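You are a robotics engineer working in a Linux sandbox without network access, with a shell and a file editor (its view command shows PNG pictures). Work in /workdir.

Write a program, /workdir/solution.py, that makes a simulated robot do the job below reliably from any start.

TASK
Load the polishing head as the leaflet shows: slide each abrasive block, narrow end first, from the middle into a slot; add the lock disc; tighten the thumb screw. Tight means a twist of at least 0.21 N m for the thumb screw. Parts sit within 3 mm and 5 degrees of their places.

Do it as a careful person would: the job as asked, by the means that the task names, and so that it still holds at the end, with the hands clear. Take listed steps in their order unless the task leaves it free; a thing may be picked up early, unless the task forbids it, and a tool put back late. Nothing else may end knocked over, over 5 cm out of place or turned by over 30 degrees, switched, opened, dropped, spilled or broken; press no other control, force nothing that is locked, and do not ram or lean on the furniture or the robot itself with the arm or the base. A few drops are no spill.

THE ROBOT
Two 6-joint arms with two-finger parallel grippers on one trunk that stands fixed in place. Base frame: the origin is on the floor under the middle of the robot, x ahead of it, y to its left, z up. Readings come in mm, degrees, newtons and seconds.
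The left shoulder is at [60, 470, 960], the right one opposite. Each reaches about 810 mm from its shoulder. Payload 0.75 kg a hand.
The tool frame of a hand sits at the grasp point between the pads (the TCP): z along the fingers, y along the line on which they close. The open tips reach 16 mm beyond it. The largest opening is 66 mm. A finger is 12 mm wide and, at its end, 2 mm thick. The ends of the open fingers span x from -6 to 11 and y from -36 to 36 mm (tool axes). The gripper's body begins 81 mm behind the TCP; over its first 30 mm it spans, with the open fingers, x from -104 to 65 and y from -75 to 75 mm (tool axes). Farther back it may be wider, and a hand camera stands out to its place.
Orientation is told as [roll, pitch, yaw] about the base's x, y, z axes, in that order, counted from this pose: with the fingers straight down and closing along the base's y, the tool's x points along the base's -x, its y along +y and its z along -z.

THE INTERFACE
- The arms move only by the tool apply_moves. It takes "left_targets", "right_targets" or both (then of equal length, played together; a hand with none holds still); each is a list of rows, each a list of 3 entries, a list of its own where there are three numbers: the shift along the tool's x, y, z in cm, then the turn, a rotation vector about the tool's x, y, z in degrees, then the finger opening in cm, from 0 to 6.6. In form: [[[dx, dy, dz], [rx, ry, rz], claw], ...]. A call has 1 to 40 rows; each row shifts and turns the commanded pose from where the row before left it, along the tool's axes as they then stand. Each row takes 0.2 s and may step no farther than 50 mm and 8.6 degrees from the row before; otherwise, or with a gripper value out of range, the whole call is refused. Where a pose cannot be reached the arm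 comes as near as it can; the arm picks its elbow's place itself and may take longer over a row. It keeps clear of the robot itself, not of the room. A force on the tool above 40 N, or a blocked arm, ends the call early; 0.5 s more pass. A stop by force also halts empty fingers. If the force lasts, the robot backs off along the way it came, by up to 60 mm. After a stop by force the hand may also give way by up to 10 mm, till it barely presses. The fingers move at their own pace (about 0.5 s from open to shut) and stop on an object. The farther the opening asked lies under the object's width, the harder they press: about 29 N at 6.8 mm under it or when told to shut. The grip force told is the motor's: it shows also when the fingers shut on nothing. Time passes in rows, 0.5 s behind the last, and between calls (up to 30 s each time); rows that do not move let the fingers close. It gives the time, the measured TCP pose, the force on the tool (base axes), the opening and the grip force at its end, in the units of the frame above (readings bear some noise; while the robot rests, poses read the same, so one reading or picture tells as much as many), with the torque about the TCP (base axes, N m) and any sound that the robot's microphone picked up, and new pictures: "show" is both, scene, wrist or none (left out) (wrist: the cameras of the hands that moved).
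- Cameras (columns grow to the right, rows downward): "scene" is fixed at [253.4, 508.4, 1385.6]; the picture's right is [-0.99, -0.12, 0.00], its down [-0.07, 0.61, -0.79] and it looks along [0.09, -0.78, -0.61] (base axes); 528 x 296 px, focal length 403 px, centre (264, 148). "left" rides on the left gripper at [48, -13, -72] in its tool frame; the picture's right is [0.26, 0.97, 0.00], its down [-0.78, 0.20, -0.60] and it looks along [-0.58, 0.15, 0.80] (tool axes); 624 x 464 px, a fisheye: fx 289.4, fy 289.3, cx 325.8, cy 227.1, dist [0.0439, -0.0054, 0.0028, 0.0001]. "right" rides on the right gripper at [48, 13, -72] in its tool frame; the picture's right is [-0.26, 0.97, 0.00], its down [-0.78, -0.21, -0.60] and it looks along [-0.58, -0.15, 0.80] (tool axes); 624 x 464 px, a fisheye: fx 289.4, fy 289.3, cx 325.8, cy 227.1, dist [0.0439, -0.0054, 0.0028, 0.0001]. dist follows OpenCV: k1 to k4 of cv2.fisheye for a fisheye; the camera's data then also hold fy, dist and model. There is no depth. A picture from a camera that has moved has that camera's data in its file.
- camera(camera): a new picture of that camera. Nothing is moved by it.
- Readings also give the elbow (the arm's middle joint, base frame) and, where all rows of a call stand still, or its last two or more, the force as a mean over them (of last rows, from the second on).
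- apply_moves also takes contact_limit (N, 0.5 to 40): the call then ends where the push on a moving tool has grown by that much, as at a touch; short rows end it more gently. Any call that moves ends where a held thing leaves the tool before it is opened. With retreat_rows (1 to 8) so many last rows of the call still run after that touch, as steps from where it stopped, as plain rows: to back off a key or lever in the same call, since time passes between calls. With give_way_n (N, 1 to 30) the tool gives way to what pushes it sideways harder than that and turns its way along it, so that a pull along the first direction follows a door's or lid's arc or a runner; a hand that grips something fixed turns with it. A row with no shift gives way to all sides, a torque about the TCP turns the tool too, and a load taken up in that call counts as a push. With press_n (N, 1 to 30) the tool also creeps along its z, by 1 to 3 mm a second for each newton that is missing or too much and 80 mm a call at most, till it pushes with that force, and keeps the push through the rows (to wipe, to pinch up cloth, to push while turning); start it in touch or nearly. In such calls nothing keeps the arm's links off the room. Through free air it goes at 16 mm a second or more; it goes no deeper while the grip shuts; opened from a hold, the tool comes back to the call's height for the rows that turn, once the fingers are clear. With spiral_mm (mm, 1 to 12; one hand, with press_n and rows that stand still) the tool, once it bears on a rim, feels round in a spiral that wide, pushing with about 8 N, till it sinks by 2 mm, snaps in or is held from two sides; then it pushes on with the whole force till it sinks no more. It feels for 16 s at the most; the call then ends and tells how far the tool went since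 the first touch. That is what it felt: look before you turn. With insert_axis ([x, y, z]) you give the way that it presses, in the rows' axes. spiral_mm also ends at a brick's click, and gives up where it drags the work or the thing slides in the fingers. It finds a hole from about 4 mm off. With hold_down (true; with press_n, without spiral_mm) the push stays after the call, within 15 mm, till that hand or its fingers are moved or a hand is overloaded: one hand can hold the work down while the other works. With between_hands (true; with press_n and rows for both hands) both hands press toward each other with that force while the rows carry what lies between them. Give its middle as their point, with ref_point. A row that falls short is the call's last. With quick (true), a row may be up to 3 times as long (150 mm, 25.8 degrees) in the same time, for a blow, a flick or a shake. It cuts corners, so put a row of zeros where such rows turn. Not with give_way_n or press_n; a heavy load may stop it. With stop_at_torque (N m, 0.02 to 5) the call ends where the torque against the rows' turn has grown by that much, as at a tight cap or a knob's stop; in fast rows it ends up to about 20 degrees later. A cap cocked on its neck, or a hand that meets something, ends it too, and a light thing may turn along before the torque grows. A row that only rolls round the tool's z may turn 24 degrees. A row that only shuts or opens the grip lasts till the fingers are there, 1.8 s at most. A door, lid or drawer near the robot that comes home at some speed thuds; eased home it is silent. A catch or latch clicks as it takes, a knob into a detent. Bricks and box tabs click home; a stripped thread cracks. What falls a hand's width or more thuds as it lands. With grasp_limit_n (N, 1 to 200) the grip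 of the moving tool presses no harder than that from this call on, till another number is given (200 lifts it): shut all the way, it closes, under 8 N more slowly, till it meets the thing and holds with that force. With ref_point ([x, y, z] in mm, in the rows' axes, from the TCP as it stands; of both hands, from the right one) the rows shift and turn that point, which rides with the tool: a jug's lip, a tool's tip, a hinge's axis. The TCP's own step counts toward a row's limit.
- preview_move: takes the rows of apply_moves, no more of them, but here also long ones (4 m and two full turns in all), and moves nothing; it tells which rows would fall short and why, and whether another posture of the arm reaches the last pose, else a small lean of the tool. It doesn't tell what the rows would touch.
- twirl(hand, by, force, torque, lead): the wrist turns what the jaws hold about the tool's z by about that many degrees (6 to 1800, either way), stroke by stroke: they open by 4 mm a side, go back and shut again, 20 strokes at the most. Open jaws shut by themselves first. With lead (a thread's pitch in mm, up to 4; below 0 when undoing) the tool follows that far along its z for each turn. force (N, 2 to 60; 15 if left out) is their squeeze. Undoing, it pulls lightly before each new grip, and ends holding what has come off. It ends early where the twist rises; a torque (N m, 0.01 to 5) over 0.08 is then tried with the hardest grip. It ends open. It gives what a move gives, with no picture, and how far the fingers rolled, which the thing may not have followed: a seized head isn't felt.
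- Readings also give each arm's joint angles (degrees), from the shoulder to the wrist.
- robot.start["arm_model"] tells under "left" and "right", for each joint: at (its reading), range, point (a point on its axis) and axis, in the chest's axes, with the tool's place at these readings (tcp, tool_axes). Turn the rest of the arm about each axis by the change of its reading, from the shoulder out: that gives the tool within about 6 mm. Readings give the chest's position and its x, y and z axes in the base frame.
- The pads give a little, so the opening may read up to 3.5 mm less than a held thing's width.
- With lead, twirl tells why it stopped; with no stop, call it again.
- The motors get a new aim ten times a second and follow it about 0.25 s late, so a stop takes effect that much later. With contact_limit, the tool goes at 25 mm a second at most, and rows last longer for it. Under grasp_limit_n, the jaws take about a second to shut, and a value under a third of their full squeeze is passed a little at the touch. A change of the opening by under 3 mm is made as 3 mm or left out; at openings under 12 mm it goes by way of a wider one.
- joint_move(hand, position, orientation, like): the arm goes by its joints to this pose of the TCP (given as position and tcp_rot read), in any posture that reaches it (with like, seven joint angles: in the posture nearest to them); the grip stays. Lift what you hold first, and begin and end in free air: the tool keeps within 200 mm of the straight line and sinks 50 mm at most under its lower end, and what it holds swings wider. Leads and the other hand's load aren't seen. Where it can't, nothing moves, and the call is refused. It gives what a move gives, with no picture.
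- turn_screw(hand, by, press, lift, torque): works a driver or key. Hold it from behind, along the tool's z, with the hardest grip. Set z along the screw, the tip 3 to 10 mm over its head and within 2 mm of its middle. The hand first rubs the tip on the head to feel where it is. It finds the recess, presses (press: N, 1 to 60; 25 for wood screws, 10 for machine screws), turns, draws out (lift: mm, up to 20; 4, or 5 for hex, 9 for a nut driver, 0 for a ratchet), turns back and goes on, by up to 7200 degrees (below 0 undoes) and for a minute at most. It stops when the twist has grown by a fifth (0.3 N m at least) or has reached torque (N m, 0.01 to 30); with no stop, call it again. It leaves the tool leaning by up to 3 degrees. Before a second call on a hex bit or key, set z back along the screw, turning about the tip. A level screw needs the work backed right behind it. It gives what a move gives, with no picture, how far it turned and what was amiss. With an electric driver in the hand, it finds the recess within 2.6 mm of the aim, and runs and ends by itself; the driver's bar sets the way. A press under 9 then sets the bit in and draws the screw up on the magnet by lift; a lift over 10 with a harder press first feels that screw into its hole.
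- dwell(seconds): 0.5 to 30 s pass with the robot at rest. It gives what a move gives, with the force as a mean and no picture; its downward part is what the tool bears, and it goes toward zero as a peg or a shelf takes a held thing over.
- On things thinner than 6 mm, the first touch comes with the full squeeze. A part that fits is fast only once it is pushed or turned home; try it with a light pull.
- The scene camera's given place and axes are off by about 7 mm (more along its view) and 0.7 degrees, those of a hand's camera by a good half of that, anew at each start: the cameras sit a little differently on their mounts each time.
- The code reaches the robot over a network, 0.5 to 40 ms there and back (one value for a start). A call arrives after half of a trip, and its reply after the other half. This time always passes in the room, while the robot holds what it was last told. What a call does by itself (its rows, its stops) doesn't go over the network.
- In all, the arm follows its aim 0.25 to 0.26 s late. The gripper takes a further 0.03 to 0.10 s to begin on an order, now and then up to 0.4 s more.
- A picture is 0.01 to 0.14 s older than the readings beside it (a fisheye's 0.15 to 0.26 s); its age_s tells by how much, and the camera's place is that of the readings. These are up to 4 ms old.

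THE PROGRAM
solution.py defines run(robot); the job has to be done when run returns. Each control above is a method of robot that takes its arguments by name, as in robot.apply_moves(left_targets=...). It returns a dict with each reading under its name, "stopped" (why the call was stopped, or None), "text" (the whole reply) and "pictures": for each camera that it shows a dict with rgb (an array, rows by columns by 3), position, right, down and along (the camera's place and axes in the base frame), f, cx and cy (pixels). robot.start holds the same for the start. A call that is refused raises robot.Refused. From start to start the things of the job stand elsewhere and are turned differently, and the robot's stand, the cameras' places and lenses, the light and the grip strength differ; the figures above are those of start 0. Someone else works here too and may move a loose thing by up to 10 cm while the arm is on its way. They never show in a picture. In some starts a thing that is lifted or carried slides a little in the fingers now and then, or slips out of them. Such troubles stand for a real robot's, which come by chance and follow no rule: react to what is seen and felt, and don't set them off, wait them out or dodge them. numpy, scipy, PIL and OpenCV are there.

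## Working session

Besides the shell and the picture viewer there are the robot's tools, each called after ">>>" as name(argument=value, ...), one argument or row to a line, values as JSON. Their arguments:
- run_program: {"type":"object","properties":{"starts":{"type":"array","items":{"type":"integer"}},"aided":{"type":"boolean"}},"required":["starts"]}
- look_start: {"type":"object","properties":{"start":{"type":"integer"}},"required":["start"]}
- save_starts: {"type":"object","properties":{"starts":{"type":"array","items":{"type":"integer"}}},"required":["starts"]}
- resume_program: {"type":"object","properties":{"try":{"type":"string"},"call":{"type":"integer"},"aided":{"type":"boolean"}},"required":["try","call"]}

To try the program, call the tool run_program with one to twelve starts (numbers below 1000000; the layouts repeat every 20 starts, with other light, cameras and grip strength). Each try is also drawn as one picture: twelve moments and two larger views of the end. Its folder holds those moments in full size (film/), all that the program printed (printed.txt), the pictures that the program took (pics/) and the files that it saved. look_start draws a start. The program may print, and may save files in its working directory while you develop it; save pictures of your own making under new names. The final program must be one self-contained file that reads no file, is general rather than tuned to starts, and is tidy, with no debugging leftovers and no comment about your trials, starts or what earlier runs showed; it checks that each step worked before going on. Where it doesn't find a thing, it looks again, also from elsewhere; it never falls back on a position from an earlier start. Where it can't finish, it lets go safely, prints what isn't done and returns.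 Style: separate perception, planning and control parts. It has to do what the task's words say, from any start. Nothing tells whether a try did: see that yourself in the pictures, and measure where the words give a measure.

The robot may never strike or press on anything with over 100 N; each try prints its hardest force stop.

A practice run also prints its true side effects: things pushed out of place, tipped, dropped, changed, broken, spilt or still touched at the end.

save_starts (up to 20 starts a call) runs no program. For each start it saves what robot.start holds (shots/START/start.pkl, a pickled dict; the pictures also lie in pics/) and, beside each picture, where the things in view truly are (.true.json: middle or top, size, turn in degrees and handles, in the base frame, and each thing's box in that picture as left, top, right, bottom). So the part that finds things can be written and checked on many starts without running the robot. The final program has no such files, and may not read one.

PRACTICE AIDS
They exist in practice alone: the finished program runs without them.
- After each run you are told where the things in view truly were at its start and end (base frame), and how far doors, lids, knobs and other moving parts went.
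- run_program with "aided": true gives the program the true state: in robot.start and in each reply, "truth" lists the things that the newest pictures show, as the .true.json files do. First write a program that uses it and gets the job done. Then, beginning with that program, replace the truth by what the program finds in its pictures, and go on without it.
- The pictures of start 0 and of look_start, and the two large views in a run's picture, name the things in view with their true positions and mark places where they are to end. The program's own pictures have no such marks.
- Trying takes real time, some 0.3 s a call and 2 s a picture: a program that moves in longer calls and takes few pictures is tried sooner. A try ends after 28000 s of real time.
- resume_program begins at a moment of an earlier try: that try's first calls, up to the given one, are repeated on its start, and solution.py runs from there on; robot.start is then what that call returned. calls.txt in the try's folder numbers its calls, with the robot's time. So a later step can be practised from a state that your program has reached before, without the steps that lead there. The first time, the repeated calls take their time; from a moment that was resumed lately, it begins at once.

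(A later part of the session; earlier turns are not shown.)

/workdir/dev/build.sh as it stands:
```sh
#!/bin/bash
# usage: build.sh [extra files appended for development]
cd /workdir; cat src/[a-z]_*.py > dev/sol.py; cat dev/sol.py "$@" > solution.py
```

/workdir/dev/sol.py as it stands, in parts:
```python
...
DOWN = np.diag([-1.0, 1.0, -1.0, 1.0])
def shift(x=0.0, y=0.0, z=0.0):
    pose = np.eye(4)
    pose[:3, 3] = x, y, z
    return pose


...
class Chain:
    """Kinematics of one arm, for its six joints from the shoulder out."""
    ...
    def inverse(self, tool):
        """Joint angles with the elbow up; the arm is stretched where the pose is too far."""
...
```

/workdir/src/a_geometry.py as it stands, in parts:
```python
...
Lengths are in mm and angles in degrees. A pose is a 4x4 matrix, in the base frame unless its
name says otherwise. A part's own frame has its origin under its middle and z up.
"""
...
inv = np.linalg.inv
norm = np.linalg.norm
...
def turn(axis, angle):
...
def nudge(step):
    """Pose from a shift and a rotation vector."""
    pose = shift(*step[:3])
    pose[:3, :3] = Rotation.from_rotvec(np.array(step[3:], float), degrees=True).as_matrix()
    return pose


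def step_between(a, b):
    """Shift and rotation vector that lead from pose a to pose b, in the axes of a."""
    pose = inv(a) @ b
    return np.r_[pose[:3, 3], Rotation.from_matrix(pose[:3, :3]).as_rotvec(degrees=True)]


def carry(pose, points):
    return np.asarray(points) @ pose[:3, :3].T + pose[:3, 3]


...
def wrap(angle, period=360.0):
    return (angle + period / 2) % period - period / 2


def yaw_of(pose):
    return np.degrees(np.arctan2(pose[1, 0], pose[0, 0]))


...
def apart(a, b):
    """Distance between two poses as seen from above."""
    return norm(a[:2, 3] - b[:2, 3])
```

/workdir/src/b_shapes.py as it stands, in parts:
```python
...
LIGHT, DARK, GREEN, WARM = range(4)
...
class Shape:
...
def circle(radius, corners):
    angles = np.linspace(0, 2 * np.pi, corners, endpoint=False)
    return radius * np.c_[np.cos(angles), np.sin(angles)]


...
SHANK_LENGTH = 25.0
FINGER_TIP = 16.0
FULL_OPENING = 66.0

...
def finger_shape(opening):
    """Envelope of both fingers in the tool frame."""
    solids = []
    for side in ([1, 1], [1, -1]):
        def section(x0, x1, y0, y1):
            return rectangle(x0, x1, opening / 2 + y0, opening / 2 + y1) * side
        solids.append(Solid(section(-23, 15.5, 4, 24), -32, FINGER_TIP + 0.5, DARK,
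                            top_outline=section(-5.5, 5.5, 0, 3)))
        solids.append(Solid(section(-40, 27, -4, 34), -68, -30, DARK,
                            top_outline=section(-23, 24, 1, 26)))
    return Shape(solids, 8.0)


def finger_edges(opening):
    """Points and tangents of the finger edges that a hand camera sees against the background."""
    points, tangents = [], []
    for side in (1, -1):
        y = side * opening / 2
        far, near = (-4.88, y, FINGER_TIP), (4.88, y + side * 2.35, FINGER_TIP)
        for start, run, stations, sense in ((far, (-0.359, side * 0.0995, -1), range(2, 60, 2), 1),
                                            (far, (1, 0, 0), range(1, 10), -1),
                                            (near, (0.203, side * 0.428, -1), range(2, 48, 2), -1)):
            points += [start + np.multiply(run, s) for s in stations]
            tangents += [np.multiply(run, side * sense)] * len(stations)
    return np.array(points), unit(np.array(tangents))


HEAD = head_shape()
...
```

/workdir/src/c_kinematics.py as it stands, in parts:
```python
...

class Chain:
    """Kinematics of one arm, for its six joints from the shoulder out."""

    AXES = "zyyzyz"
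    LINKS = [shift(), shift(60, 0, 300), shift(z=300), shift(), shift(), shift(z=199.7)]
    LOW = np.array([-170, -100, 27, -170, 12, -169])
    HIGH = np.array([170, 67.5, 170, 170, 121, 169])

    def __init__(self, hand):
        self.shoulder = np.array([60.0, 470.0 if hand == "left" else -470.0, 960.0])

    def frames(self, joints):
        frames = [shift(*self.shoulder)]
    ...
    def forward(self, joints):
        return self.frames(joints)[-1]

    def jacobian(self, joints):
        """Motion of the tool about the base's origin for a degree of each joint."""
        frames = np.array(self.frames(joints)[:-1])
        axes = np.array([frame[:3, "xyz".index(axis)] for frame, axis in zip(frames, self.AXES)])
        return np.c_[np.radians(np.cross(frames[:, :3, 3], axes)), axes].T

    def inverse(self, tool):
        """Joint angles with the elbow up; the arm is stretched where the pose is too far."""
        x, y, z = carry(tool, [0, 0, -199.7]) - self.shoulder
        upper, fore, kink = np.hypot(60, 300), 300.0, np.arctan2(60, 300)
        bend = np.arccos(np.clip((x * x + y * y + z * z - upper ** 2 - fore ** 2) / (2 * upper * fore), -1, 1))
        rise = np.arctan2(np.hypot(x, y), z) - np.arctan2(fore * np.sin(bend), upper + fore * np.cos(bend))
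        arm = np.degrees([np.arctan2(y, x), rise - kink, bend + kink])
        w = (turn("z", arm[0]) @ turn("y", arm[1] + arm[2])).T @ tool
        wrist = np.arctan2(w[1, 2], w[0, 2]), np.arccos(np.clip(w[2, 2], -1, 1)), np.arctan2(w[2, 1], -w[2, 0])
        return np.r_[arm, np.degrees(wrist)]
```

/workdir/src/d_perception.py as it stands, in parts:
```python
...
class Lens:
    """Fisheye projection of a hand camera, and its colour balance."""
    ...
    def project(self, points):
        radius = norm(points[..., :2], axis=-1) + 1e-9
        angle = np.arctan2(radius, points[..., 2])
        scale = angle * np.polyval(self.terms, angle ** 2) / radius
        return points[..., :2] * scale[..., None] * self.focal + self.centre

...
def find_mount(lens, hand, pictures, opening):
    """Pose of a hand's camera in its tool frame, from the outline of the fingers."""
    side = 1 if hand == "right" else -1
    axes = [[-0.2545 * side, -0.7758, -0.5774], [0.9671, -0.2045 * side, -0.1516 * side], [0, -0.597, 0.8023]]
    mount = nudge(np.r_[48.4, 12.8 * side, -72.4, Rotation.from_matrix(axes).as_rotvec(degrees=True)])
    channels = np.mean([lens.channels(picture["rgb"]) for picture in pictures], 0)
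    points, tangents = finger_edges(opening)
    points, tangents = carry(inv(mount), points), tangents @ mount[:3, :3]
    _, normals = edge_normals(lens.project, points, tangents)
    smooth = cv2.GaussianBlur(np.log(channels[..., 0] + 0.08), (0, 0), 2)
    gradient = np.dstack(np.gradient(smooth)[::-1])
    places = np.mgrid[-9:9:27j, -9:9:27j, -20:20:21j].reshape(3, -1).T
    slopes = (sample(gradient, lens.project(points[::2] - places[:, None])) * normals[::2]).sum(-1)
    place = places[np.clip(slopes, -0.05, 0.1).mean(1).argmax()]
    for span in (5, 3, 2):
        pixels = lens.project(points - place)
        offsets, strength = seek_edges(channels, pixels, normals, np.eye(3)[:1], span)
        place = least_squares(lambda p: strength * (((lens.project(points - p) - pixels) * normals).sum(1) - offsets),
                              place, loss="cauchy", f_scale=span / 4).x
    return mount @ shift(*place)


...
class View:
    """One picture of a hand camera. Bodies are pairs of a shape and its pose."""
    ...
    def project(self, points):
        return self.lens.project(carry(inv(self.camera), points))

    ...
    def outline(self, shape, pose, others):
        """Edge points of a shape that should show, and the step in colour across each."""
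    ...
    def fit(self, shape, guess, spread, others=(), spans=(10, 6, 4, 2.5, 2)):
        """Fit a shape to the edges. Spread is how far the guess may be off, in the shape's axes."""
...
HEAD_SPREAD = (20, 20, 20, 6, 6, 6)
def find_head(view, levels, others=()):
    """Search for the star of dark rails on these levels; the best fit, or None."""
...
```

```bash
cd /workdir/dev; cat > t2.py <<'E'
from sol import *
import pickle,time
np.set_printoptions(suppress=True,linewidth=160,precision=2)
def read(o,h):
    T=shift(*o[h+'_position']);T[:3,:3]=Rotation.from_euler('xyz',o[h+'_tcp_rot'],degrees=True).as_matrix();return T@DOWN
for run in('004_start11','005_start9','006_start9'):
    lg=pickle.load(open(f'/workdir/runs/{run}/log.pkl','rb'))
    c=Chain('right');prev=None;rows=[]
    for o in lg:
        if 'cmd' not in o or o['cmd'][0]!='right': continue
        T=shift(*o['cmd'][1]);T[:3,:3]=o['cmd'][2]
        qc=c.inverse(T);q=c.inverse(read(o,'right'))
        if prev is not None: rows.append((q,q-prev,qc-q))
        prev=q
    print(run)
    q,d,e=map(np.array,zip(*rows))
    for j in range(6):
        out=[]
        for s in(1,-1):
            m=s*d[:,j]>1.5;m2=(s*d[:,j]>0.05)&(s*d[:,j]<1.5)
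            out.append(f'big n={m.sum():2d} {e[m,j].mean():5.2f}±{e[m,j].std():.2f}  small n={m2.sum():2d} {e[m2,j].mean():5.2f}±{e[m2,j].std():.2f}')
        print(j,' | '.join(out))
    if run[2]=='4':
        for a,b,cc in rows: print(a.round(0),b.round(0),cc)
E
python3 t2.py 2>/dev/null
```

```text
004_start11
0 big n= 9  0.40±0.18  small n= 0   nan±nan | big n=11 -0.34±0.16  small n= 2  0.01±0.25
1 big n= 9  0.23±0.31  small n= 2  0.14±0.06 | big n=12 -0.83±0.29  small n= 1 -0.06±0.00
2 big n=14  0.49±0.44  small n= 0   nan±nan | big n= 8 -0.11±0.36  small n= 2  0.21±0.04
3 big n=10  0.31±0.39  small n= 3 -0.06±0.09 | big n= 9  0.14±0.34  small n= 3  0.36±0.09
4 big n= 9  0.07±0.25  small n= 3 -0.29±0.11 | big n=12 -0.17±0.20  small n= 2 -0.04±0.07
5 big n=13  0.26±0.33  small n= 0   nan±nan | big n=13 -0.39±0.31  small n= 0   nan±nan
[29. 25. 92. 16. 65. 81.] [ -3.  -6.  12.   9. -17.  51.] [-0.32 -1.06  0.64  0.28 -0.25 -0.03]
[ 38.  34.  77.  -6.  84. -20.] [   9.    8.  -15.  -22.   19. -102.] [ 0.21 -0.6   0.75  0.01 -0.26 -0.46]
[ 42.  27.  89. -16.  69. -71.] [  4.  -7.  12. -10. -15. -51.] [ 0.29 -1.28  0.93 -0.06 -0.57 -0.36]
[  36.   32.   95.   -0.   52. -114.] [ -6.   4.   7.  16. -16. -43.] [-0.36  0.4   0.13  0.15  0.18 -0.25]
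[ 36.  32.  95.  -0.  53. -55.] [-0.  0.  0. -0.  0. 60.] [-0.25  0.2   0.09  0.25 -0.18  0.1 ]
[36. 32. 95. -0. 53.  5.] [ 0.  0. -0. -0.  0. 60.] [-0.25  0.07  0.17  0.25 -0.26  0.19]
[36. 32. 95. -0. 53. 65.] [-0.  0. -0.  0. -0. 60.] [-0.21  0.05  0.19  0.06 -0.11  0.05]
[ 36.  32.  95.   0.  53. 125.] [-0.  0. -0.  0.  0. 60.] [-0.18  0.02  0.25 -0.14 -0.43  0.5 ]
[ 28.  29. 105.  27.  41.  98.] [ -8.  -3.   9.  27. -12. -27.] [-0.39 -0.93  0.64  0.37 -0.16 -0.85]
[28. 38. 86. 18. 68. 50.] [ -0.   9. -18.  -9.  27. -49.] [ 0.26  0.19 -0.15 -0.11 -0.07 -0.38]
[ 44.  30. 102. -27.  46.  92.] [ 16.  -7.  15. -45. -22.  42.] [ 0.34 -0.91  0.54 -0.27  0.06  0.66]
[ 37.  24. 113.  -5.  24.  11.] [ -7.  -6.  11.  22. -22. -81.] [-0.23 -0.76  0.56 -0.37 -0.18  0.3 ]
[35. 44. 74.  1. 82.  4.] [ -2.  19. -38.   7.  58.  -7.] [-0.34  0.29 -0.26  0.2   0.05 -0.07]
[ 28.  29. 105.  28.  41. -82.] [ -7. -15.  30.  26. -41. -86.] [-0.26 -0.93  0.64  0.03 -0.31 -0.37]
[  22.   29.  110.   55.   41. -111.] [ -6.  -0.   5.  27.  -0. -29.] [-0.3  -0.06  0.61 -0.01  0.03 -0.21]
[35. 25. 92.  0. 64. 35.] [ 13.  -3. -18. -55.  23. 146.] [ 0.45 -1.02 -0.38 -0.09  0.23  0.59]
[ 54.  16. 112.  -0.  52.  54.] [ 19.  -9.  21.  -0. -12.  19.] [ 0.31 -0.88  0.81  0.37 -0.33  0.29]
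[ 54.  23. 115.  -0.  41. -37.] [  0.   7.   3.  -0. -11. -91.] [ 0.31  0.47  0.53  0.47 -0.25 -0.35]
[ 61.  35.  98. -14.  69. -24.] [  6.  12. -17. -13.  28.  14.] [ 0.51  0.33 -0.16  0.56  0.08  0.03]
[ 45.  20. 130.  54.  22. -96.] [-16. -15.  32.  68. -47. -73.] [-0.21 -0.5   0.52  1.06  0.14 -0.99]
[ 54.  23. 116.  -1.  41.  52.] [  9.   3. -14. -55.  19. 148.] [ 0.53  0.49 -0.43  0.67  0.03  0.33]
[ 65.  21. 125. -47.  31. 104.] [ 12.  -2.   9. -47. -10.  52.] [ 0.8  -0.62  0.56 -0.05 -0.23  0.93]
[ 55.  23. 115.  -1.  41. 142.] [-11.   2. -10.  47.  10.  38.] [-0.15  0.2   0.05  0.76 -0.25  0.08]
[ 61.  34.  98. -14.  70. 157.] [  6.  11. -17. -13.  28.  14.] [ 0.2   0.32 -0.34  0.6   0.26 -0.39]
[ 55.  16. 112.  -1.  52.  55.] [  -6.  -18.   14.   13.  -18. -102.] [-0.42 -1.    0.71  0.65 -0.08 -0.52]
[ 21. -18. 122.   0.  77.  21.] [-34. -34.   9.   1.  25. -34.] [-0.79 -0.12 -0.97 -0.09  0.59 -0.57]
005_start9
0 big n= 4  0.16±0.04  small n=26  0.27±0.07 | big n= 4  0.16±0.07  small n=16 -0.22±0.10
1 big n= 4  0.06±0.39  small n=21 -0.10±0.31 | big n= 4 -1.45±0.22  small n=17 -1.34±0.52
2 big n= 4  0.28±0.35  small n=19  0.52±0.36 | big n= 5 -0.66±0.22  small n=27 -0.13±0.27
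3 big n= 4  0.41±0.08  small n=22  0.34±0.16 | big n= 4  0.06±0.08  small n=12  0.19±0.17
4 big n= 5  0.07±0.20  small n=22 -0.33±0.22 | big n= 6 -0.36±0.19  small n=18 -0.25±0.25
5 big n= 4  0.29±0.06  small n=26  0.12±0.18 | big n= 5 -0.21±0.09  small n=20 -0.23±0.16
006_start9
0 big n= 1 -0.04±0.00  small n=11  0.21±0.13 | big n= 1 -0.12±0.00  small n=12 -0.20±0.15
1 big n= 2  0.04±0.13  small n=28 -0.26±0.30 | big n= 2 -1.46±0.20  small n=24 -1.00±0.55
2 big n= 1  0.75±0.00  small n=31  0.73±0.29 | big n= 2 -0.05±0.09  small n=40  0.28±0.32
3 big n= 0   nan±nan  small n= 7  0.21±0.09 | big n= 0   nan±nan  small n= 8  0.32±0.08
4 big n= 4 -0.28±0.13  small n=30 -0.50±0.12 | big n= 2 -0.47±0.14  small n=35 -0.55±0.17
5 big n= 1  0.00±0.00  small n=13  0.12±0.17 | big n= 1 -0.36±0.00  small n=19 -0.16±0.19
```

```bash
cd /workdir/src && cat > g_control.py <<'E'
# ======================================================================================
# Control
# ======================================================================================

class Setback(Exception):
    """A step did not work out; it may work at another try."""


class Friction:
    """Kalman filter for how far the joints trail their command.

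    A moving joint trails by the centre of its dead band plus or minus half its width. The
    filter also corrects the commanded pose, which is known only roughly after a stop.
    """

    def __init__(self):
        self.centre = np.array([0, -0.5, 0.2, 0.2, -0.2, 0])
        self.half = np.array([0.3, 0.6, 0.45, 0.15, 0.15, 0.3])
        self.covariance = np.diag(np.r_[np.zeros(6), np.full(6, 0.3), 0.4 * self.half] ** 2)

    def lead(self, directions):
        return self.centre + directions * self.half

    def doubt_command(self, jacobian):
        self.covariance[:6], self.covariance[:, :6] = 0, 0
        self.covariance[:6, :6] = 0.5 ** 2 * jacobian @ jacobian.T

    def learn(self, jacobian, trail, directions, travel):
        """Take in the trail after a free move; returns the correction of the commanded pose."""
        drift = np.r_[np.zeros(6), np.full(6, min(0.06 + 0.01 * travel, 0.25)), np.full(6, 0.01)]
        self.covariance += np.diag(drift ** 2)
        moved = directions != 0
        slopes = np.c_[-inv(jacobian), np.eye(6), np.diag(directions)][moved]
        gain = self.covariance @ slopes.T @ inv(slopes @ self.covariance @ slopes.T + 0.06 ** 2 * np.eye(moved.sum()))
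        change = gain @ (trail - self.lead(directions))[moved]
        self.covariance -= gain @ slopes @ self.covariance
        self.centre = self.centre + change[6:12]
        self.half = np.clip(self.half + change[12:], 0.02, 1.5)
        return nudge(change[:6])


class Arm:
    """One arm with its camera. Poses and joint angles are true ones: readings plus offsets."""

    def __init__(self, robot, hand):
        self.robot, self.hand, self.chain = robot, hand, Chain(hand)
        self.offsets = np.zeros(6)
        self.friction = Friction()
        self.picture = robot.start["pictures"][hand]
        self.lens = Lens(self.picture)
        self.mount = None
        self.reply = robot.start
        self.opening = self.width
        self.restart_command()

    @property
    def reading(self):
        pose = shift(*self.reply[f"{self.hand}_position"])
        pose[:3, :3] = Rotation.from_euler("xyz", self.reply[f"{self.hand}_tcp_rot"], degrees=True).as_matrix()
        return self.chain.inverse(pose @ DOWN)

    @property
    def joints(self):
        return self.reading + self.offsets

    @property
    def tool(self):
        return self.chain.forward(self.joints)

    @property
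    def width(self):
        return self.reply[f"{self.hand}_gripper_width"]

    def slack(self, tool):
        """Degrees left to the nearest joint limit at a pose; negative if out of reach."""
        joints = self.chain.inverse(tool) - self.offsets
        return min((joints - Chain.LOW).min(), (Chain.HIGH - joints).min())

    def restart_command(self):
        self.command = self.chain.forward(self.reading + self.friction.centre)
        self.friction.doubt_command(self.chain.jacobian(self.reading))

    def send(self, commands, pause, **options):
        """Run the commanded poses as rows, then stand still for pause rows."""
        steps = []
        for goal in commands:
            whole = step_between(self.command, goal)
            for parts in range(int(max(norm(whole[:3]) / 48, norm(whole[3:]) / 8.4)) + 1, 0, -1):
                steps.append(step_between(self.command, goal) / parts)
                self.command = self.command @ nudge(steps[-1])
        rows = [[list(step[:3] / 10), list(step[3:]), self.opening / 10] for step in steps + [np.zeros(6)] * pause]
        for first in range(0, len(rows), 40):
            self.reply = self.robot.apply_moves(**{f"{self.hand}_targets": rows[first:first + 40]}, **options)
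            if self.reply["stopped"]:
                self.restart_command()
                raise Setback(f"the {self.hand} arm was stopped: {self.reply['stopped']}")

    def follow(self, path, push=None, **options):
        """Run a path of joint angles, each joint led by its dead band.

        In touch with something, push is how far the command lies beyond the path.
        """
        start = self.joints
        at, directions, commands = start.copy(), np.zeros(6), []

        def command(joints):
            if push is not None:
                joints = self.chain.inverse(shift(*push) @ self.chain.forward(joints))
            return self.chain.forward(joints - self.offsets + self.friction.lead(directions))

        for joints in path:
            moving = np.abs(joints - at) > 0.025
            fresh = (moving & (directions == 0)).any()
            directions[moving] = np.sign(joints - at)[moving]
            if fresh:
                commands.append(command(at))
            at[moving] = joints[moving]
            commands.append(command(joints))
        self.send(commands, 1, **options)
        if push is None:
            crept = self.joints - start
            directions = np.where((directions == 0) & (np.abs(crept) > 0.1), np.sign(crept), directions)
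            aim = self.chain.inverse(self.command)
            self.command = self.friction.learn(self.chain.jacobian(aim), aim - self.reading, directions,
                                               np.abs(crept).max()) @ self.command

    def line(self, goal, pace=25.0, push=None, **options):
        """Straight move; pace is the longest step of a row."""
        start = self.tool
        whole = step_between(start, goal)
        path = [self.chain.inverse(start @ nudge(share * whole))
                for share in eased(max(norm(whole[:3]) / pace, norm(whole[3:]) / 6))]
        self.follow(path, push, **options)

    def settle(self, goal, within=0.6, tries=4):
        """Small moves until the readings show the tool at the goal."""
        for _ in range(tries):
            miss = step_between(self.tool, goal)
            if norm(miss[:3]) < within and norm(miss[3:]) < 0.6 * within:
                break
            self.line(goal, 8.0)

    def relax(self):
        """Take the load off the motors where the arm stands."""
        self.follow([self.joints], push=np.zeros(3))

    def grip(self, opening, **options):
        self.opening = float(np.clip(opening, 0, FULL_OPENING))
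        self.send([], 4, **options)

    def snap(self):
        self.send([], 1, show="wrist")
        self.picture = self.reply["pictures"][self.hand]
        return self.picture

    def view(self):
        return View(self.lens, self.picture, self.tool, self.mount, self.width)

    def look(self):
        self.snap()
        return self.view()


def eased(rows):
    """Shares of a way that start and end gently, for a way of so many rows at full pace."""
    count = int(np.ceil(1.4 * rows)) + 1
    return 0.5 - 0.5 * np.cos(np.pi * np.arange(1, count + 1) / count)


def calibrate(chain, mount, sightings):
    """Joint offsets and the head's level pose from (joint readings, head seen from the camera)."""
    def seen(offsets):
        return [chain.forward(joints + offsets) @ mount @ head for joints, head in sightings]

    def level(x):
        return shift(*x[6:9]) @ turn("z", x[9])

    def misses(x):
        steps = np.array([step_between(level(x), head) for head in seen(x[:6])])
        steps[:, 5] = wrap(steps[:, 5], 60)
        return np.r_[(steps / [1, 1, 1.2, 0.4, 0.4, 0.25]).ravel(), x[:6] / 2.5]

    first = seen(np.zeros(6))[0]
    x = least_squares(misses, np.r_[np.zeros(6), first[:3, 3], yaw_of(first)], loss="soft_l1", f_scale=2).x
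    return x[:6], level(x)


E
cat > ../dev/dbg.py <<'E'

# ---- development only ----
import pickle, time
np.set_printoptions(suppress=True, linewidth=200, precision=2)
LOG = []
class Spy:
    def __init__(s, robot):
        s._r = robot; s.n = 0; s.start = robot.start; s.Refused = robot.Refused; s.truth = robot.start.get('truth'); s.last = robot.start
    def __getattr__(s, name):
        f = getattr(s._r, name)
        def call(**kw):
            o = f(**kw); s.n += 1; s.last = o
            if o.get('truth'): s.truth = o['truth']
            if o.get('stopped'): print(f'  #{s.n} STOP', o['stopped'])
            for line in o['text'].splitlines():
                if line.startswith(('sound', 'heard', 'note')) or 'thud' in line or 'click' in line or 'crack' in line or 'short' in line: print(f'  #{s.n} TEXT', line[:200])
            LOG.append(('call', s.n, name, {k: v for k, v in kw.items() if 'targets' not in k}, {k: v for k, v in o.items() if k not in ('pictures', 'truth')}))
            return o
        return call
_view = Arm.view
def _spy_view(self):
    v = _view(self); v.n = self.robot.n
    LOG.append(('view', self.robot.n, self.hand, v.tool, self.mount, self.width, self.reading, self.robot.truth))
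    return v
Arm.view = _spy_view
_run = run
def run(robot):
    import traceback
    spy = Spy(robot); t = time.process_time()
    try: _run(spy)
    except Exception: traceback.print_exc(); print(traceback.format_exc()[-900:])
    print('calls', spy.n, 'robot time', spy.last['time_s'], 'cpu', round(time.process_time() - t))
    pickle.dump(LOG, open('log.pkl', 'wb'))
E
cat > ../dev/exp4.py <<'E'
def aim(target, distance, azimuth, lean, spin=0):
    return shift(*target) @ turn("z", azimuth) @ turn("y", -lean) @ DOWN @ turn("z", spin) @ shift(z=-distance)
def swing(arm, goal):
    a=arm.joints;b=arm.chain.inverse(goal)
    arm.follow([a+s*(b-a) for s in eased(max(np.abs(b-a).max()/7, norm(goal[:3,3]-arm.tool[:3,3])/35))])
def run(robot):
    arms={h:Arm(robot,h) for h in('right','left')}
    park=lambda a: shift(280,380 if a.hand=='left' else -380,1000)@DOWN
    head=None
    for h,arm in arms.items():
        swing(arms['left' if h=='right' else 'right'],park(arms['left' if h=='right' else 'right']))
        first=arm.picture
        swing(arm,shift(400,-150 if h=='right' else 60,970)@DOWN)
        arm.mount=find_mount(arm.lens,h,[first,arm.snap()],arm.width)
        if head is None: head=find_head(arm.view(),range(690,850,15)).pose
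        d=head[:3,3]-arm.chain.shoulder;az=np.degrees(np.arctan2(d[1],d[0]));S=[]
        for dist,a,lean,spin in ((130,0,10,0),(200,35,35,0),(130,0,35,60),(200,-35,35,0),(150,0,20,-70),(230,0,45,0)):
            for more in range(0,40,5):
                g=aim(head[:3,3],dist+more,az+a*(1-more/60),lean+more,spin)
                if arm.slack(g)>0: break
            else: print('no view');continue
            swing(arm,g);e=step_between(arm.tool,g);v=arm.look();f=find_head(v,head[2,3]+np.array([-15,0,15]))
            print(h,more,'miss',e,f and (f.pose[:3,3],round(f.score,2),f.count))
            if f: S.append((arm.reading,inv(v.camera)@f.pose))
        arm.offsets,hd=calibrate(arm.chain,arm.mount,S)
        print('offsets',arm.offsets,'head',hd[:3,3],yaw_of(hd))
        for q,s in S:
            r=step_between(hd,arm.chain.forward(q+arm.offsets)@arm.mount@s);r[5]=wrap(r[5],60);print('   res',r)
        if h=='right':
            head=hd
            for k in range(5):
                g=head@shift(*np.random.uniform(-30,10,2),60+np.random.uniform(0,20));g=shift(*g[:3,3])@turn('z',az+np.random.uniform(-120,120))@DOWN
                if arm.slack(g)<0: continue
                swing(arm,g);out=[]
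                for i in range(4):
                    e=step_between(arm.tool,g);out.append((round(float(norm(e[:3])),2),round(float(norm(e[3:])),2)));arm.line(g,8)
                f=arm.look().fit(HEAD,head,HEAD_SPREAD);print('settle',out,'head',step_between(head,f.pose),round(f.score,2),arm.friction.centre,arm.friction.half)
            swing(arm,shift(*arm.tool[:2,3],940)@DOWN)
        for a in ((300,250,200,150) if h=='right' else (150,110,80)):
            t=head[:3,3]+turn('z',a)[:3,0]*210-[0,0,44];d=t-arm.chain.shoulder
            for lean in range(0,50,5):
                g=aim(t,200,np.degrees(np.arctan2(d[1],d[0])),lean)
                if arm.slack(g)>0: swing(arm,g);arm.look();break
        done=0
        for t in list({tuple(t['centre']):t for l in LOG if l[0]=='view' for t in l[7] if t['name'] in('abrasive block','lock disc','screw holder')}.values()):
            p=np.array(t['centre'])
            if (p[1]>0)!=(h=='left'): continue
            for spin in ((0,90) if t['name'].startswith('ab') else (0,)):
                y=wrap(t['yaw']+spin,180)
                g=aim([p[0],p[1],720],85,y,0)
                if arm.slack(g)>0 and apart(g,head)>150:
                    swing(arm,shift(z=60)@g);arm.line(g);arm.look();arm.line(shift(z=60)@g)
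E
cd /workdir; dev/build.sh dev/exp4.py dev/dbg.py
```

```text
(no output)
```

>>> run_program(
  starts=[8],
  aided=true,
)

```text
start 8: the program ran to its end; ended at 317 s after 130 calls; force stops 0; side effects: none; picture: runs/007_start8/film.png
truly, at the start (base frame, mm): abrasive block middle [317.0, 148.0, 740.0], turned -74.0 degrees; abrasive block middle [288.0, 64.0, 740.0], turned 50.0 degrees; abrasive block middle [299.0, -23.0, 740.0], turned 96.0 degrees; abrasive block middle [296.0, -140.0, 740.0], turned 14.0 degrees; abrasive block middle [317.0, -274.0, 740.0], turned -173.0 degrees; abrasive block middle [389.0, -294.0, 740.0], turned 36.0 degrees; lock disc middle [404.0, 53.0, 729.0], turned -91.0 degrees; thumb screw middle [449.0, 155.0, 744.0], turned -92.0 degrees; screw holder middle [449.0, 155.0, 734.0], turned -89.0 degrees; polishing head middle [475.0, -110.0, 746.0], turned -90.0 degrees; laid stone strip middle [553.0, 102.0, 728.0], turned 44.0 degrees; laid stone strip middle [566.0, 154.0, 728.0], turned -46.0 degrees; laid stone strip middle [577.0, 101.0, 728.0], turned 44.0 degrees; laid stone strip middle [555.0, 207.0, 728.0], turned 44.0 degrees; laid stone strip middle [590.0, 153.0, 728.0], turned -46.0 degrees; laid stone strip middle [601.0, 101.0, 728.0], turned 44.0 degrees
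truly, at the end (base frame, mm): abrasive block middle [317.0, 148.0, 740.0], turned -74.0 degrees; abrasive block middle [288.0, 64.0, 740.0], turned 50.0 degrees; abrasive block middle [299.0, -23.0, 740.0], turned 96.0 degrees; abrasive block middle [296.0, -140.0, 740.0], turned 14.0 degrees; abrasive block middle [317.0, -274.0, 740.0], turned -173.0 degrees; abrasive block middle [389.0, -294.0, 740.0], turned 36.0 degrees; lock disc middle [404.0, 53.0, 729.0], turned -91.0 degrees; thumb screw middle [449.0, 155.0, 744.0], turned -92.0 degrees; screw holder middle [449.0, 155.0, 734.0], turned -89.0 degrees; laid stone strip middle [553.0, 102.0, 728.0], turned 44.0 degrees; laid stone strip middle [566.0, 154.0, 728.0], turned -46.0 degrees; laid stone strip middle [555.0, 207.0, 728.0], turned 44.0 degrees; laid stone strip middle [577.0, 101.0, 728.0], turned 44.0 degrees; laid stone strip middle [590.0, 153.0, 728.0], turned -46.0 degrees; laid stone strip middle [579.0, 206.0, 728.0], turned 44.0 degrees; laid stone strip middle [601.0, 101.0, 728.0], turned 44.0 degrees
t 0 miss [0.21 1.2  0.66 0.06 0.04 0.  ] (array([ 481.83, -121.03,  759.05]), 0.72, 431)
right 0 miss [-0.3   0.16 -0.45 -0.12  0.1  -0.17] (array([ 475.47, -126.27,  756.2 ]), 0.7, 416)
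right 0 miss [ 0.15  2.42  1.1  -0.22  0.16 -0.09] (array([ 469.92, -112.25,  760.01]), 0.68, 395)
no view
offsets [-0.    0.27 -0.29 -2.91 -1.6  -1.13] head [ 488.4  -114.38  764.17] 29.737522468042997
   res [ 0.72 -0.18 -1.1   0.27  0.08  0.04]
   res [-0.79  0.64 -0.01 -0.24 -0.02 -0.07]
   res [ 1.19 -3.38  0.75  0.21 -0.31  0.14]
   res [0.46 0.2  1.37 0.35 0.3  0.06]
   res [-1.98  1.31 -0.96 -0.28  0.01 -0.16]
settle [(2.36, 0.47), (2.48, 0.21), (0.76, 0.48), (0.71, 0.18)] head [-0.09 -0.15 -1.49  0.32  0.24 -0.07] 0.58 [ 0.08 -1.02  0.24 -0.14 -0.57 -0.16] [0.25 0.65 0.29 0.11 0.06 0.28]
settle [(1.11, 0.2), (0.96, 0.5), (0.8, 0.13), (1.85, 0.19)] head [-0.83  0.5  -1.58  0.23  0.21 -0.11] 0.59 [ 0.1  -1.   -0.14 -0.06 -0.23 -0.16] [0.25 0.71 0.41 0.1  0.13 0.21]
settle [(1.09, 0.3), (2.72, 0.34), (1.06, 0.14), (1.0, 0.28)] head [ 0.08 -0.49 -1.46  0.45  0.09 -0.13] 0.65 [ 0.14 -0.87 -0.27 -0.17 -0.19 -0.13] [0.25 0.7  0.3  0.14 0.14 0.23]
settle [(2.33, 0.35), (0.72, 0.17), (0.79, 0.17), (1.33, 0.39)] head [ 0.61 -1.28 -1.16  0.54 -0.05 -0.06] 0.63 [ 0.15 -0.91  0.28 -0.13 -0.28 -0.07] [0.27 0.7  0.28 0.16 0.08 0.23]
settle [(2.42, 0.43), (0.76, 0.21), (0.59, 0.34), (0.83, 0.24)] head [-4.8   1.23 -1.56 -0.26 -0.13 -0.05] 0.62 [ 0.11 -0.91 -0.05 -0.04 -0.36 -0.26] [0.27 0.72 0.29 0.17 0.05 0.2 ]
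left 15 miss [-2.03  0.3  -1.91 -0.09 -0.2   0.23] (array([ 473.4 , -106.88,  763.85]), 0.75, 369)
left 0 miss [-7.07  1.56 -8.84  0.23 -0.6  -0.53] (array([476.96, -98.16, 758.68]), 0.82, 410)
left 0 miss [ 0.75  0.25 -0.43 -0.25  0.06 -0.03] (array([ 474.12, -106.42,  762.39]), 0.77, 346)
left 0 miss [-1.7  -1.15  1.16  0.47 -0.4  -0.04] (array([ 469.62, -111.77,  772.67]), 0.75, 436)
left 5 miss [ 0.88  1.64  4.72 -0.26 -0.27 -0.09] (array([ 473.54, -102.99,  762.19]), 0.73, 419)
left 0 miss [ 0.38  0.64 -0.52  0.11  0.    0.11] (array([ 479.78, -102.59,  759.84]), 0.81, 387)
offsets [ 0.    0.03  0.63  2.1  -2.29  1.64] head [ 487.01 -105.89  764.13] 30.307947369042957
   res [-0.16 -1.24 -0.24 -0.08  0.07  0.01]
   res [ 1.1  -0.46 -0.01  0.05  0.15 -0.14]
   res [-3.41  0.44 -0.33 -0.06 -0.   -0.02]
   res [-1.05 -0.05  1.15  0.03 -0.03  0.08]
   res [ 3.03  1.54 -1.76 -0.25  0.07 -0.03]
   res [ 0.18 -0.11  1.05  0.04 -0.02  0.1 ]
calls 130 robot time 317.0 cpu 10
```

```bash
cd /workdir/src && python3 - <<'E'
import re
p='b_shapes.py';s=open(p).read()
s=s.replace("FINGER_TIP = 16.0\n","")
s=s.replace("""section(-23, 15.5, 4, 24), -32, FINGER_TIP + 0.5, DARK,""","""section(-23, 15.5, 4, 24), -48, 0.5, DARK,""")
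s=s.replace("""section(-40, 27, -4, 34), -68, -30, DARK,""","""section(-40, 27, -4, 34), -84, -46, DARK,""")
s=s.replace("far, near = (-4.88, y, FINGER_TIP), (4.88, y + side * 2.35, FINGER_TIP)","far, near = (-4.88, y, 0), (4.88, y + side * 2.35, 0)")
open(p,'w').write(s)
p='a_geometry.py';s=open(p).read()
s=s.replace("""name says otherwise. A part's own frame has its origin under its middle and z up.""","""name says otherwise. A part's own frame has its origin under its middle and z up. The tool
frame used here has the axes of the TCP and its origin between the fingertips.""")
open(p,'w').write(s)
p='c_kinematics.py';s=open(p).read()
s=s.replace("""class Chain:""","""TCP_IN_TOOL = shift(-3.4, 0, -16.6)


class Chain:""")
s=s.replace("shift(z=199.7)]","shift(z=199.7) @ inv(TCP_IN_TOOL)]")
s=s.replace("carry(tool, [0, 0, -199.7])","(tool @ inv(self.LINKS[-1]))[:3, 3]")
open(p,'w').write(s)
p='d_perception.py';s=open(p).read()
s=s.replace("mount = nudge(np.r_[48.4,","mount = TCP_IN_TOOL @ nudge(np.r_[48.4,")
s=s.replace("""    mount = TCP_IN_TOOL @ nudge(np.r_[48.4, 12.8 * side, -72.4, Rotation.from_matrix(axes).as_rotvec(degrees=True)])
""","""    mount = TCP_IN_TOOL @ shift(48.4, 12.8 * side, -72.4)
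    mount[:3, :3] = Rotation.from_matrix(axes).as_matrix()
""")
open(p,'w').write(s)
p='g_control.py';s=open(p).read()
s=s.replace("self.chain.inverse(pose @ DOWN)","self.chain.inverse(pose @ DOWN @ inv(TCP_IN_TOOL))")
s=s.replace("""        for goal in commands:
            whole = step_between(self.command, goal)
            for parts in range(int(max(norm(whole[:3]) / 48, norm(whole[3:]) / 8.4)) + 1, 0, -1):
                steps.append(step_between(self.command, goal) / parts)
                self.command = self.command @ nudge(steps[-1])
""","""        for goal in commands:
            at, to = self.command @ TCP_IN_TOOL, goal @ TCP_IN_TOOL
            whole = step_between(at, to)
            for parts in range(int(max(norm(whole[:3]) / 48, norm(whole[3:]) / 8.4)) + 1, 0, -1):
                steps.append(step_between(at, to) / parts)
                at = at @ nudge(steps[-1])
            self.command = goal
""")
open(p,'w').write(s)
E
cd ..; dev/build.sh; cat > dev/util.py <<'E'
from sol import *
import pickle,json,time
from PIL import Image
np.set_printoptions(suppress=True,linewidth=200,precision=2)
def pic(run,n,hand):
    f=f'/workdir/runs/{run}/pics/{n:03d}_{hand}'
    d=dict(f=289.4,fy=289.3,cx=325.8,cy=227.1,dist=[0.0439,-0.0054,0.0028,0.0001]);d['rgb']=np.array(Image.open(f+'.png').convert('RGB'));return d
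def load(run): return pickle.load(open(f'/workdir/runs/{run}/log.pkl','rb'))
def overlay(rgb,view,bodies,scale=2,others=(),gamma=.7):
    im=cv2.resize((255*(rgb/255.)**gamma).astype('uint8'),None,fx=scale,fy=scale,interpolation=cv2.INTER_CUBIC)
    for k,(shape,pose) in enumerate(bodies):
        i,_=view.outline(shape,pose,list(others)+[b for j,b in enumerate(bodies) if j!=k])
        for u in view.project(carry(pose,shape.points[i])): cv2.circle(im,tuple(np.round((u+.5)*scale*16-8).astype(int)),12,(255,0,0),-1,cv2.LINE_AA,4)
    return im
def crop(im,view,p,half,scale=2):
    u=(view.project(np.array(p,float))*scale).astype(int).clip(0,[624*scale,464*scale])+half
    return np.pad(im,((half,half),(half,half),(0,0)))[u[1]-half:u[1]+half,u[0]-half:u[0]+half][::-1,::-1]
def save(ims,cols,f='/workdir/pics/m.png'):
    ims=list(ims)
    while len(ims)%cols: ims.append(0*ims[0])
    Image.fromarray(np.vstack([np.hstack(ims[i:i+cols]) for i in range(0,len(ims),cols)])).save(f)
E
ls runs/007_start8/pics | head -12; cat > dev/t3.py <<'E'
from util import *
run='007_start8';L=load(run);V=[l for l in L if l[0]=='view']
out={}
for h in('right','left'):
    vs=[v for v in V if v[2]==h];lens=Lens(pic(run,0,h));mount=find_mount(lens,h,[pic(run,0,h),pic(run,vs[0][1],h)],66);c=Chain(h);S=[]
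    for _,n,_,tool,_,w,q,truth in vs:
        v=View(lens,pic(run,n,h),c.forward(q),mount,w);f=find_head(v,[750,765,780])
        if f and f.count>250: S.append((q,inv(v.camera)@f.pose,n,f))
    off,hd=calibrate(c,mount,[s[:2] for s in S]);print(h,mount[:3,3],off,hd[:3,3],yaw_of(hd))
    for q,s,n,f in S:
        r=step_between(hd,c.forward(q+off)@mount@s);r[5]=wrap(r[5],60);print(n,q.round(0),r,round(f.score,2),f.count)
    out[h]=(mount,S,off)
pickle.dump(out,open('t3.pkl','wb'))
E
cd dev; OMP_NUM_THREADS=1 python3 t3.py
```

```text
000_left.json
000_left.png
000_right.json
000_right.png
000_scene.json
000_scene.png
004_right.json
004_right.png
006_right.json
006_right.png
010_right.json
010_right.pngTraceback (most recent call last):
  File "/workdir/dev/t3.py", line 5, in <module>
    vs=[v for v in V if v[2]==h];lens=Lens(pic(run,0,h));mount=find_mount(lens,h,[pic(run,0,h),pic(run,vs[0][1],h)],66);c=Chain(h);S=[]
                                                                                               ~~~^^^^^^^^^^^^^^^^
  File "/workdir/dev/util.py", line 7, in pic
    d=dict(f=289.4,fy=289.3,cx=325.8,cy=227.1,dist=[0.0439,-0.0054,0.0028,0.0001]);d['rgb']=np.array(Image.open(f+'.png').convert('RGB'));return d
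                                                                                                     ~~~~~~~~~~^^^^^^^^^^
    fp = builtins.open(filename, "rb")
FileNotFoundError: [Errno 2] No such file or directory: '/workdir/runs/007_start8/pics/003_right.png'
```

```bash
cd /workdir/dev; sed -i 's|pics/{n:03d}_{hand}|pics/{n+(n>0):03d}_{hand}|' util.py; python3 -c "
from util import *
print([l[1] for l in load('007_start8') if l[0]=='view'][:12])"; ls ../runs/007_start8/pics/*.png | head -15 | xargs -n1 basename | tr '\n' ' '; OMP_NUM_THREADS=1 python3 t3.py
```

```text
[3, 5, 7, 9, 11, 13, 19, 25, 31, 37, 43, 46]
000_left.png 000_right.png 000_scene.png 004_right.png 006_right.png 010_right.png 013_right.png 015_right.png 019_right.png 027_right.png 034_right.png 042_right.png 049_right.png 057_right.png 061_right.png Traceback (most recent call last):
  File "/workdir/dev/t3.py", line 7, in <module>
    v=View(lens,pic(run,n,h),c.forward(q),mount,w);f=find_head(v,[750,765,780])
                ~~~^^^^^^^^^
  File "/workdir/dev/util.py", line 7, in pic
    d=dict(f=289.4,fy=289.3,cx=325.8,cy=227.1,dist=[0.0439,-0.0054,0.0028,0.0001]);d['rgb']=np.array(Image.open(f+'.png').convert('RGB'));return d
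                                                                                                     ~~~~~~~~~~^^^^^^^^^^
    fp = builtins.open(filename, "rb")
FileNotFoundError: [Errno 2] No such file or directory: '/workdir/runs/007_start8/pics/008_right.png'
```

```bash
cd /workdir/dev; python3 - <<'E'
s=open('util.py').read()
a=s.index('def pic');b=s.index('def overlay')
s=s[:a]+'''import glob,functools,os
@functools.cache
def load(run): return pickle.load(open(f'/workdir/runs/{run}/log.pkl','rb'))
@functools.cache
def files(run,hand):
    return sorted((json.load(open(f))['time_s'],f[:-5]+'.png') for f in glob.glob(f'/workdir/runs/{run}/pics/*_{hand}.json') if 'true' not in f)
def pic(run,n,hand):
    t=0 if n==0 else [l[4]['time_s'] for l in load(run) if l[0]=='call' and l[1]==n][0]
    f=min(files(run,hand),key=lambda x:abs(x[0]-t))[1]
    d=dict(f=289.4,fy=289.3,cx=325.8,cy=227.1,dist=[0.0439,-0.0054,0.0028,0.0001]);d['rgb']=np.array(Image.open(f).convert('RGB'));return d
'''+s[b:]
open('util.py','w').write(s)
E
cat ../runs/007_start8/pics/010_right.json; head -12 ../runs/007_start8/calls.txt
```

```text
{"position": [408.6, -298.9, 956.1], "right": [-0.8913, 0.4312, 0.1401], "down": [0.2618, 0.237, 0.9356], "along": [0.3702, 0.8706, -0.3241], "f": 289.4, "cx": 325.8, "cy": 227.1, "fy": 289.3, "dist": [0.0439, -0.0054, 0.0028, 0.0001], "model": "fisheye", "age_s": 0.218}1 3.8 s apply_moves
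2 5.9 s apply_moves
3 6.6 s apply_moves
4 10.6 s apply_moves
5 11.3 s apply_moves
6 16.5 s apply_moves
7 17.2 s apply_moves
8 24.9 s apply_moves
9 25.6 s apply_moves
10 29.3 s apply_moves
11 30.0 s apply_moves
12 38.3 s apply_moves
```

```bash
cd /workdir/dev; python3 - <<'E'
s=open('util.py').read()
a=s.index('@functools.cache\ndef files');b=s.index("    d=dict(f=")
s=s[:a]+'''@functools.cache
def files(run,hand):
    fs=sorted(glob.glob(f'/workdir/runs/{run}/pics/*_{hand}.png'),key=lambda f:int(os.path.basename(f).split('_')[0]))
    ns=[0]+[l[1] for l in load(run) if l[0]=='call' and hand in l[5]]
    assert len(fs)>=len(ns),(len(fs),len(ns))
    return dict(zip(ns,fs[:1]+fs[len(fs)-len(ns)+1:]))
def pic(run,n,hand):
    F=files(run,hand);f=F[max(k for k in F if k<=n)]
'''+s[b:]
s=s.replace("def load(run): return pickle.load(open(f'/workdir/runs/{run}/log.pkl','rb'))","""def load(run):
    L=pickle.load(open(f'/workdir/runs/{run}/log.pkl','rb'))
    if len(L[0])==5:
        V={l[1]:l[2] for l in L if l[0]=='view'};L=[l+([V.get(l[1])],) if l[0]=='call' else l for l in L]
    return L""")
open('util.py','w').write(s)
s=open('dbg.py').read()
s=s.replace("if k not in ('pictures', 'truth')}))","if k not in ('pictures', 'truth')}, list(o.get('pictures') or ())))")
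open('dbg.py','w').write(s)
E
OMP_NUM_THREADS=1 python3 t3.py
```

```text
right [ 48.72  13.81 -90.41] [ 0.   -0.2   0.16 -3.02 -1.53 -0.66] [ 485.63 -118.22  764.03] 29.276982974242166
3 [43. 23. 76. -0. 82. 43.] [-0.25  0.7   0.58  0.52 -0.02 -0.08] 0.71 392
5 [41. 31. 80.  0. 60.  0.] [-0.1  -0.01 -0.4   0.22  0.08  0.06] 0.66 409
7 [ 21.  12. 109.  41.  45. -82.] [-0.88  0.72 -1.38 -0.1   0.21  0.1 ] 0.66 413
9 [ 41.  15. 119.   1.  12.  59.] [ 1.34  0.49  0.26  0.39 -0.21  0.29] 0.7 431
11 [ 62.  12. 109. -41.  46.  82.] [0.77 1.2  0.38 0.5  0.14 0.16] 0.71 416
13 [ 41.  19.  97.   0.  44. -70.] [-0.05 -1.04 -0.33 -0.22  0.05 -0.09] 0.69 394
19 [ 38.  46.  60.   3.  76. -15.] [-0.25 -0.35  0.26  0.17  0.27 -0.06] 0.6 367
25 [ 39.  48.  58.   3.  75. -31.] [-0.43 -0.54  0.22  0.1   0.24 -0.1 ] 0.57 356
31 [38. 47. 59.  3. 76. -6.] [-0.21 -0.18  0.36  0.33  0.13 -0.12] 0.66 331
37 [37. 47. 61.  3. 73.  8.] [ 0.23 -0.11  0.61  0.41  0.01 -0.04] 0.64 336
43 [  40.   42.   67.    3.   73. -107.] [-0.48 -0.83  0.14 -0.38 -0.09 -0.03] 0.64 344
50 [ 51.   6. 109.   2.  65.   2.] [-0.04  0.26 -0.84  0.31  0.21 -0.05] 0.69 331
52 [62. 37. 63.  3. 83.  1.] [ 0.41 -1.13 -0.75  0.29  0.08 -0.04] 0.75 388
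63 [ 54.  25. 107.   3.  49.  41.] [ 0.12  0.78  0.7   0.54 -0.04  0.02] 0.72 364
left [ 41.96  -9.71 -87.21] [ 0.    0.03  0.46  2.23 -2.09  1.17] [ 486.48 -104.35  762.08] 30.639938785968162
89 [-54.  54.  38.  -0.  63.  -0.] [ 0.1  -0.31 -0.48 -0.08  0.2   0.07] 0.75 371
91 [-68.  46.  52.  29.  61. -58.] [ 0.77 -0.73 -0.36 -0.16  0.22 -0.02] 0.81 410
93 [-54.  44.  65.  -0.  36.  60.] [-0.1  -0.91  0.03 -0.08  0.13 -0.01] 0.75 352
95 [-40.  45.  52. -29.  61.  58.] [0.07 0.08 0.25 0.19 0.09 0.02] 0.76 436
97 [-54.  52.  39.  -0.  64. -70.] [ 0.02  0.06 -1.17 -0.24  0.18  0.05] 0.72 419
99 [-54.  21. 100.   0.  15.  -1.] [ 0.16 -0.6   0.12  0.05  0.23 -0.01] 0.8 388
101 [-63.  40.  55.  -2.  86.  -2.] [ 0.04  0.63  0.7   0.02  0.11 -0.01] 0.81 324
103 [-47.  38.  60.  -2.  84.  -1.] [ 0.11  1.22  0.09  0.15 -0.    0.08] 0.8 257
120 [-61.  34.  89.  -2.  58. -22.] [-0.72  0.34  0.53  0.05  0.12 -0.18] 0.83 366
129 [-39.  40.  78.  -2.  63.  49.] [-0.43  0.27  0.2  -0.07  0.04 -0.01] 0.79 395
```

```bash
cd /workdir; python3 - <<'E'
p='src/g_control.py';s=open(p).read()
a=s.index('def calibrate');s=s[:a]
open(p,'w').write(s)
p='src/d_perception.py';s=open(p).read()
s+='''def calibrate(chains, mounts, sightings):
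    """Joint offsets and camera mounts by hand, and the head's level pose.

    A sighting is a hand, its joint readings, and the head's pose as its camera saw it.
    """
    def unpack(x):
        parts = dict(zip(chains, x[4:].reshape(-1, 9)))
        return ({hand: part[:6] for hand, part in parts.items()},
                {hand: nudge(np.r_[0, 0, 0, part[6:]]) @ mounts[hand] for hand, part in parts.items()},
                shift(*x[:3]) @ turn("z", x[3]))

    def misses(x):
        offsets, cameras, head = unpack(x)
        steps = np.array([step_between(head, chains[hand].forward(joints + offsets[hand]) @ cameras[hand] @ seen)
                          for hand, joints, seen in sightings])
        steps[:, 5] = wrap(steps[:, 5], 60)
        return np.r_[(steps / [0.8, 0.8, 0.8, 0.2, 0.2, 0.15]).ravel(),
                     (x[4:].reshape(-1, 9) / np.r_[np.full(6, 2.0), np.full(3, 0.25)]).ravel()]

    hand, joints, seen = sightings[0]
    first = chains[hand].forward(joints) @ mounts[hand] @ seen
    start = np.r_[first[:3, 3], yaw_of(first), np.zeros(9 * len(chains))]
    return unpack(least_squares(misses, start, loss="soft_l1", f_scale=2).x)


'''
open(p,'w').write(s)
E
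dev/build.sh; cat > dev/t4.py <<'E'
from util import *
out=pickle.load(open('t3.pkl','rb'));C={h:Chain(h) for h in out}
S=[(h,s[0],s[1]) for h in out for s in out[h][1]]
for name,use in(('first 6',[(h,s[0],s[1]) for h in out for s in out[h][1][:6]]),('all',S)):
    t=time.time();off,M,hd=calibrate(C,{h:out[h][0] for h in out},use);print(name,time.time()-t,off,[step_between(np.eye(4),M[h]@inv(out[h][0]))[3:] for h in M],hd[:3,3],yaw_of(hd))
    R=np.array([step_between(hd,C[h].forward(q+off[h])@M[h]@s) for h,q,s in S]);R[:,5]=wrap(R[:,5],60);print('rms',np.sqrt((R**2).mean(0)),'max',np.abs(R).max(0))
pickle.dump((off,M,hd),open('t4.pkl','wb'))
E
cd dev; OMP_NUM_THREADS=1 python3 t4.py
cat > exp5.py <<'E'
def swing(arm, goal):
    a=arm.joints;b=arm.chain.inverse(goal)
    arm.follow([a+s*(b-a) for s in eased(max(np.abs(b-a).max()/7, norm(goal[:3,3]-arm.tool[:3,3])/35))])
def run(robot):
    L=Arm(robot,'left');swing(L,shift(280,380,1000)@DOWN)
    arm=Arm(robot,'right');rng=np.random.default_rng(0)
    for g in (shift(475,-160,830)@turn('z',30)@DOWN,):
        swing(arm,g);q0=arm.joints
        for mode in range(3):
          for k in range(36):
            goal=q0+rng.normal(size=6)*(.15 if k%2 else .6);a=arm.joints
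            arm.follow([a+s*(goal-a) for s in eased((.3,2,.3)[mode])])
            cmd=arm.chain.inverse(arm.command);b=arm.joints
            if mode==2: arm.send([],5)
            LOG.append(('srv',mode,a,goal,cmd,b,arm.joints,arm.friction.centre,arm.friction.half))
E
cd ..; dev/build.sh dev/exp5.py dev/dbg.py
```

```text
first 6 0.4912242889404297 {'right': array([ 1.04,  0.43, -0.29, -2.95, -1.52, -0.49]), 'left': array([-0.64,  0.09,  0.44,  2.28, -2.11,  1.15])} [array([ 0.35, -0.29, -0.01]), array([-0.13,  0.  ,  0.03])] [ 480.75 -109.23  761.29] 30.084424097123534
rms [0.77 0.65 0.68 0.11 0.08 0.08] max [1.6  1.78 1.3  0.21 0.17 0.3 ]
all 1.1748087406158447 {'right': array([ 1.03,  0.15, -0.02, -2.93, -1.53, -0.44]), 'left': array([-0.74,  0.17,  0.21,  2.23, -2.03,  1.08])} [array([ 0.38, -0.22, -0.01]), array([-0.08,  0.04,  0.03])] [ 479.63 -110.49  762.13] 30.002972277442087
rms [0.44 0.56 0.51 0.12 0.12 0.06] max [0.92 1.39 1.28 0.24 0.22 0.23]
```

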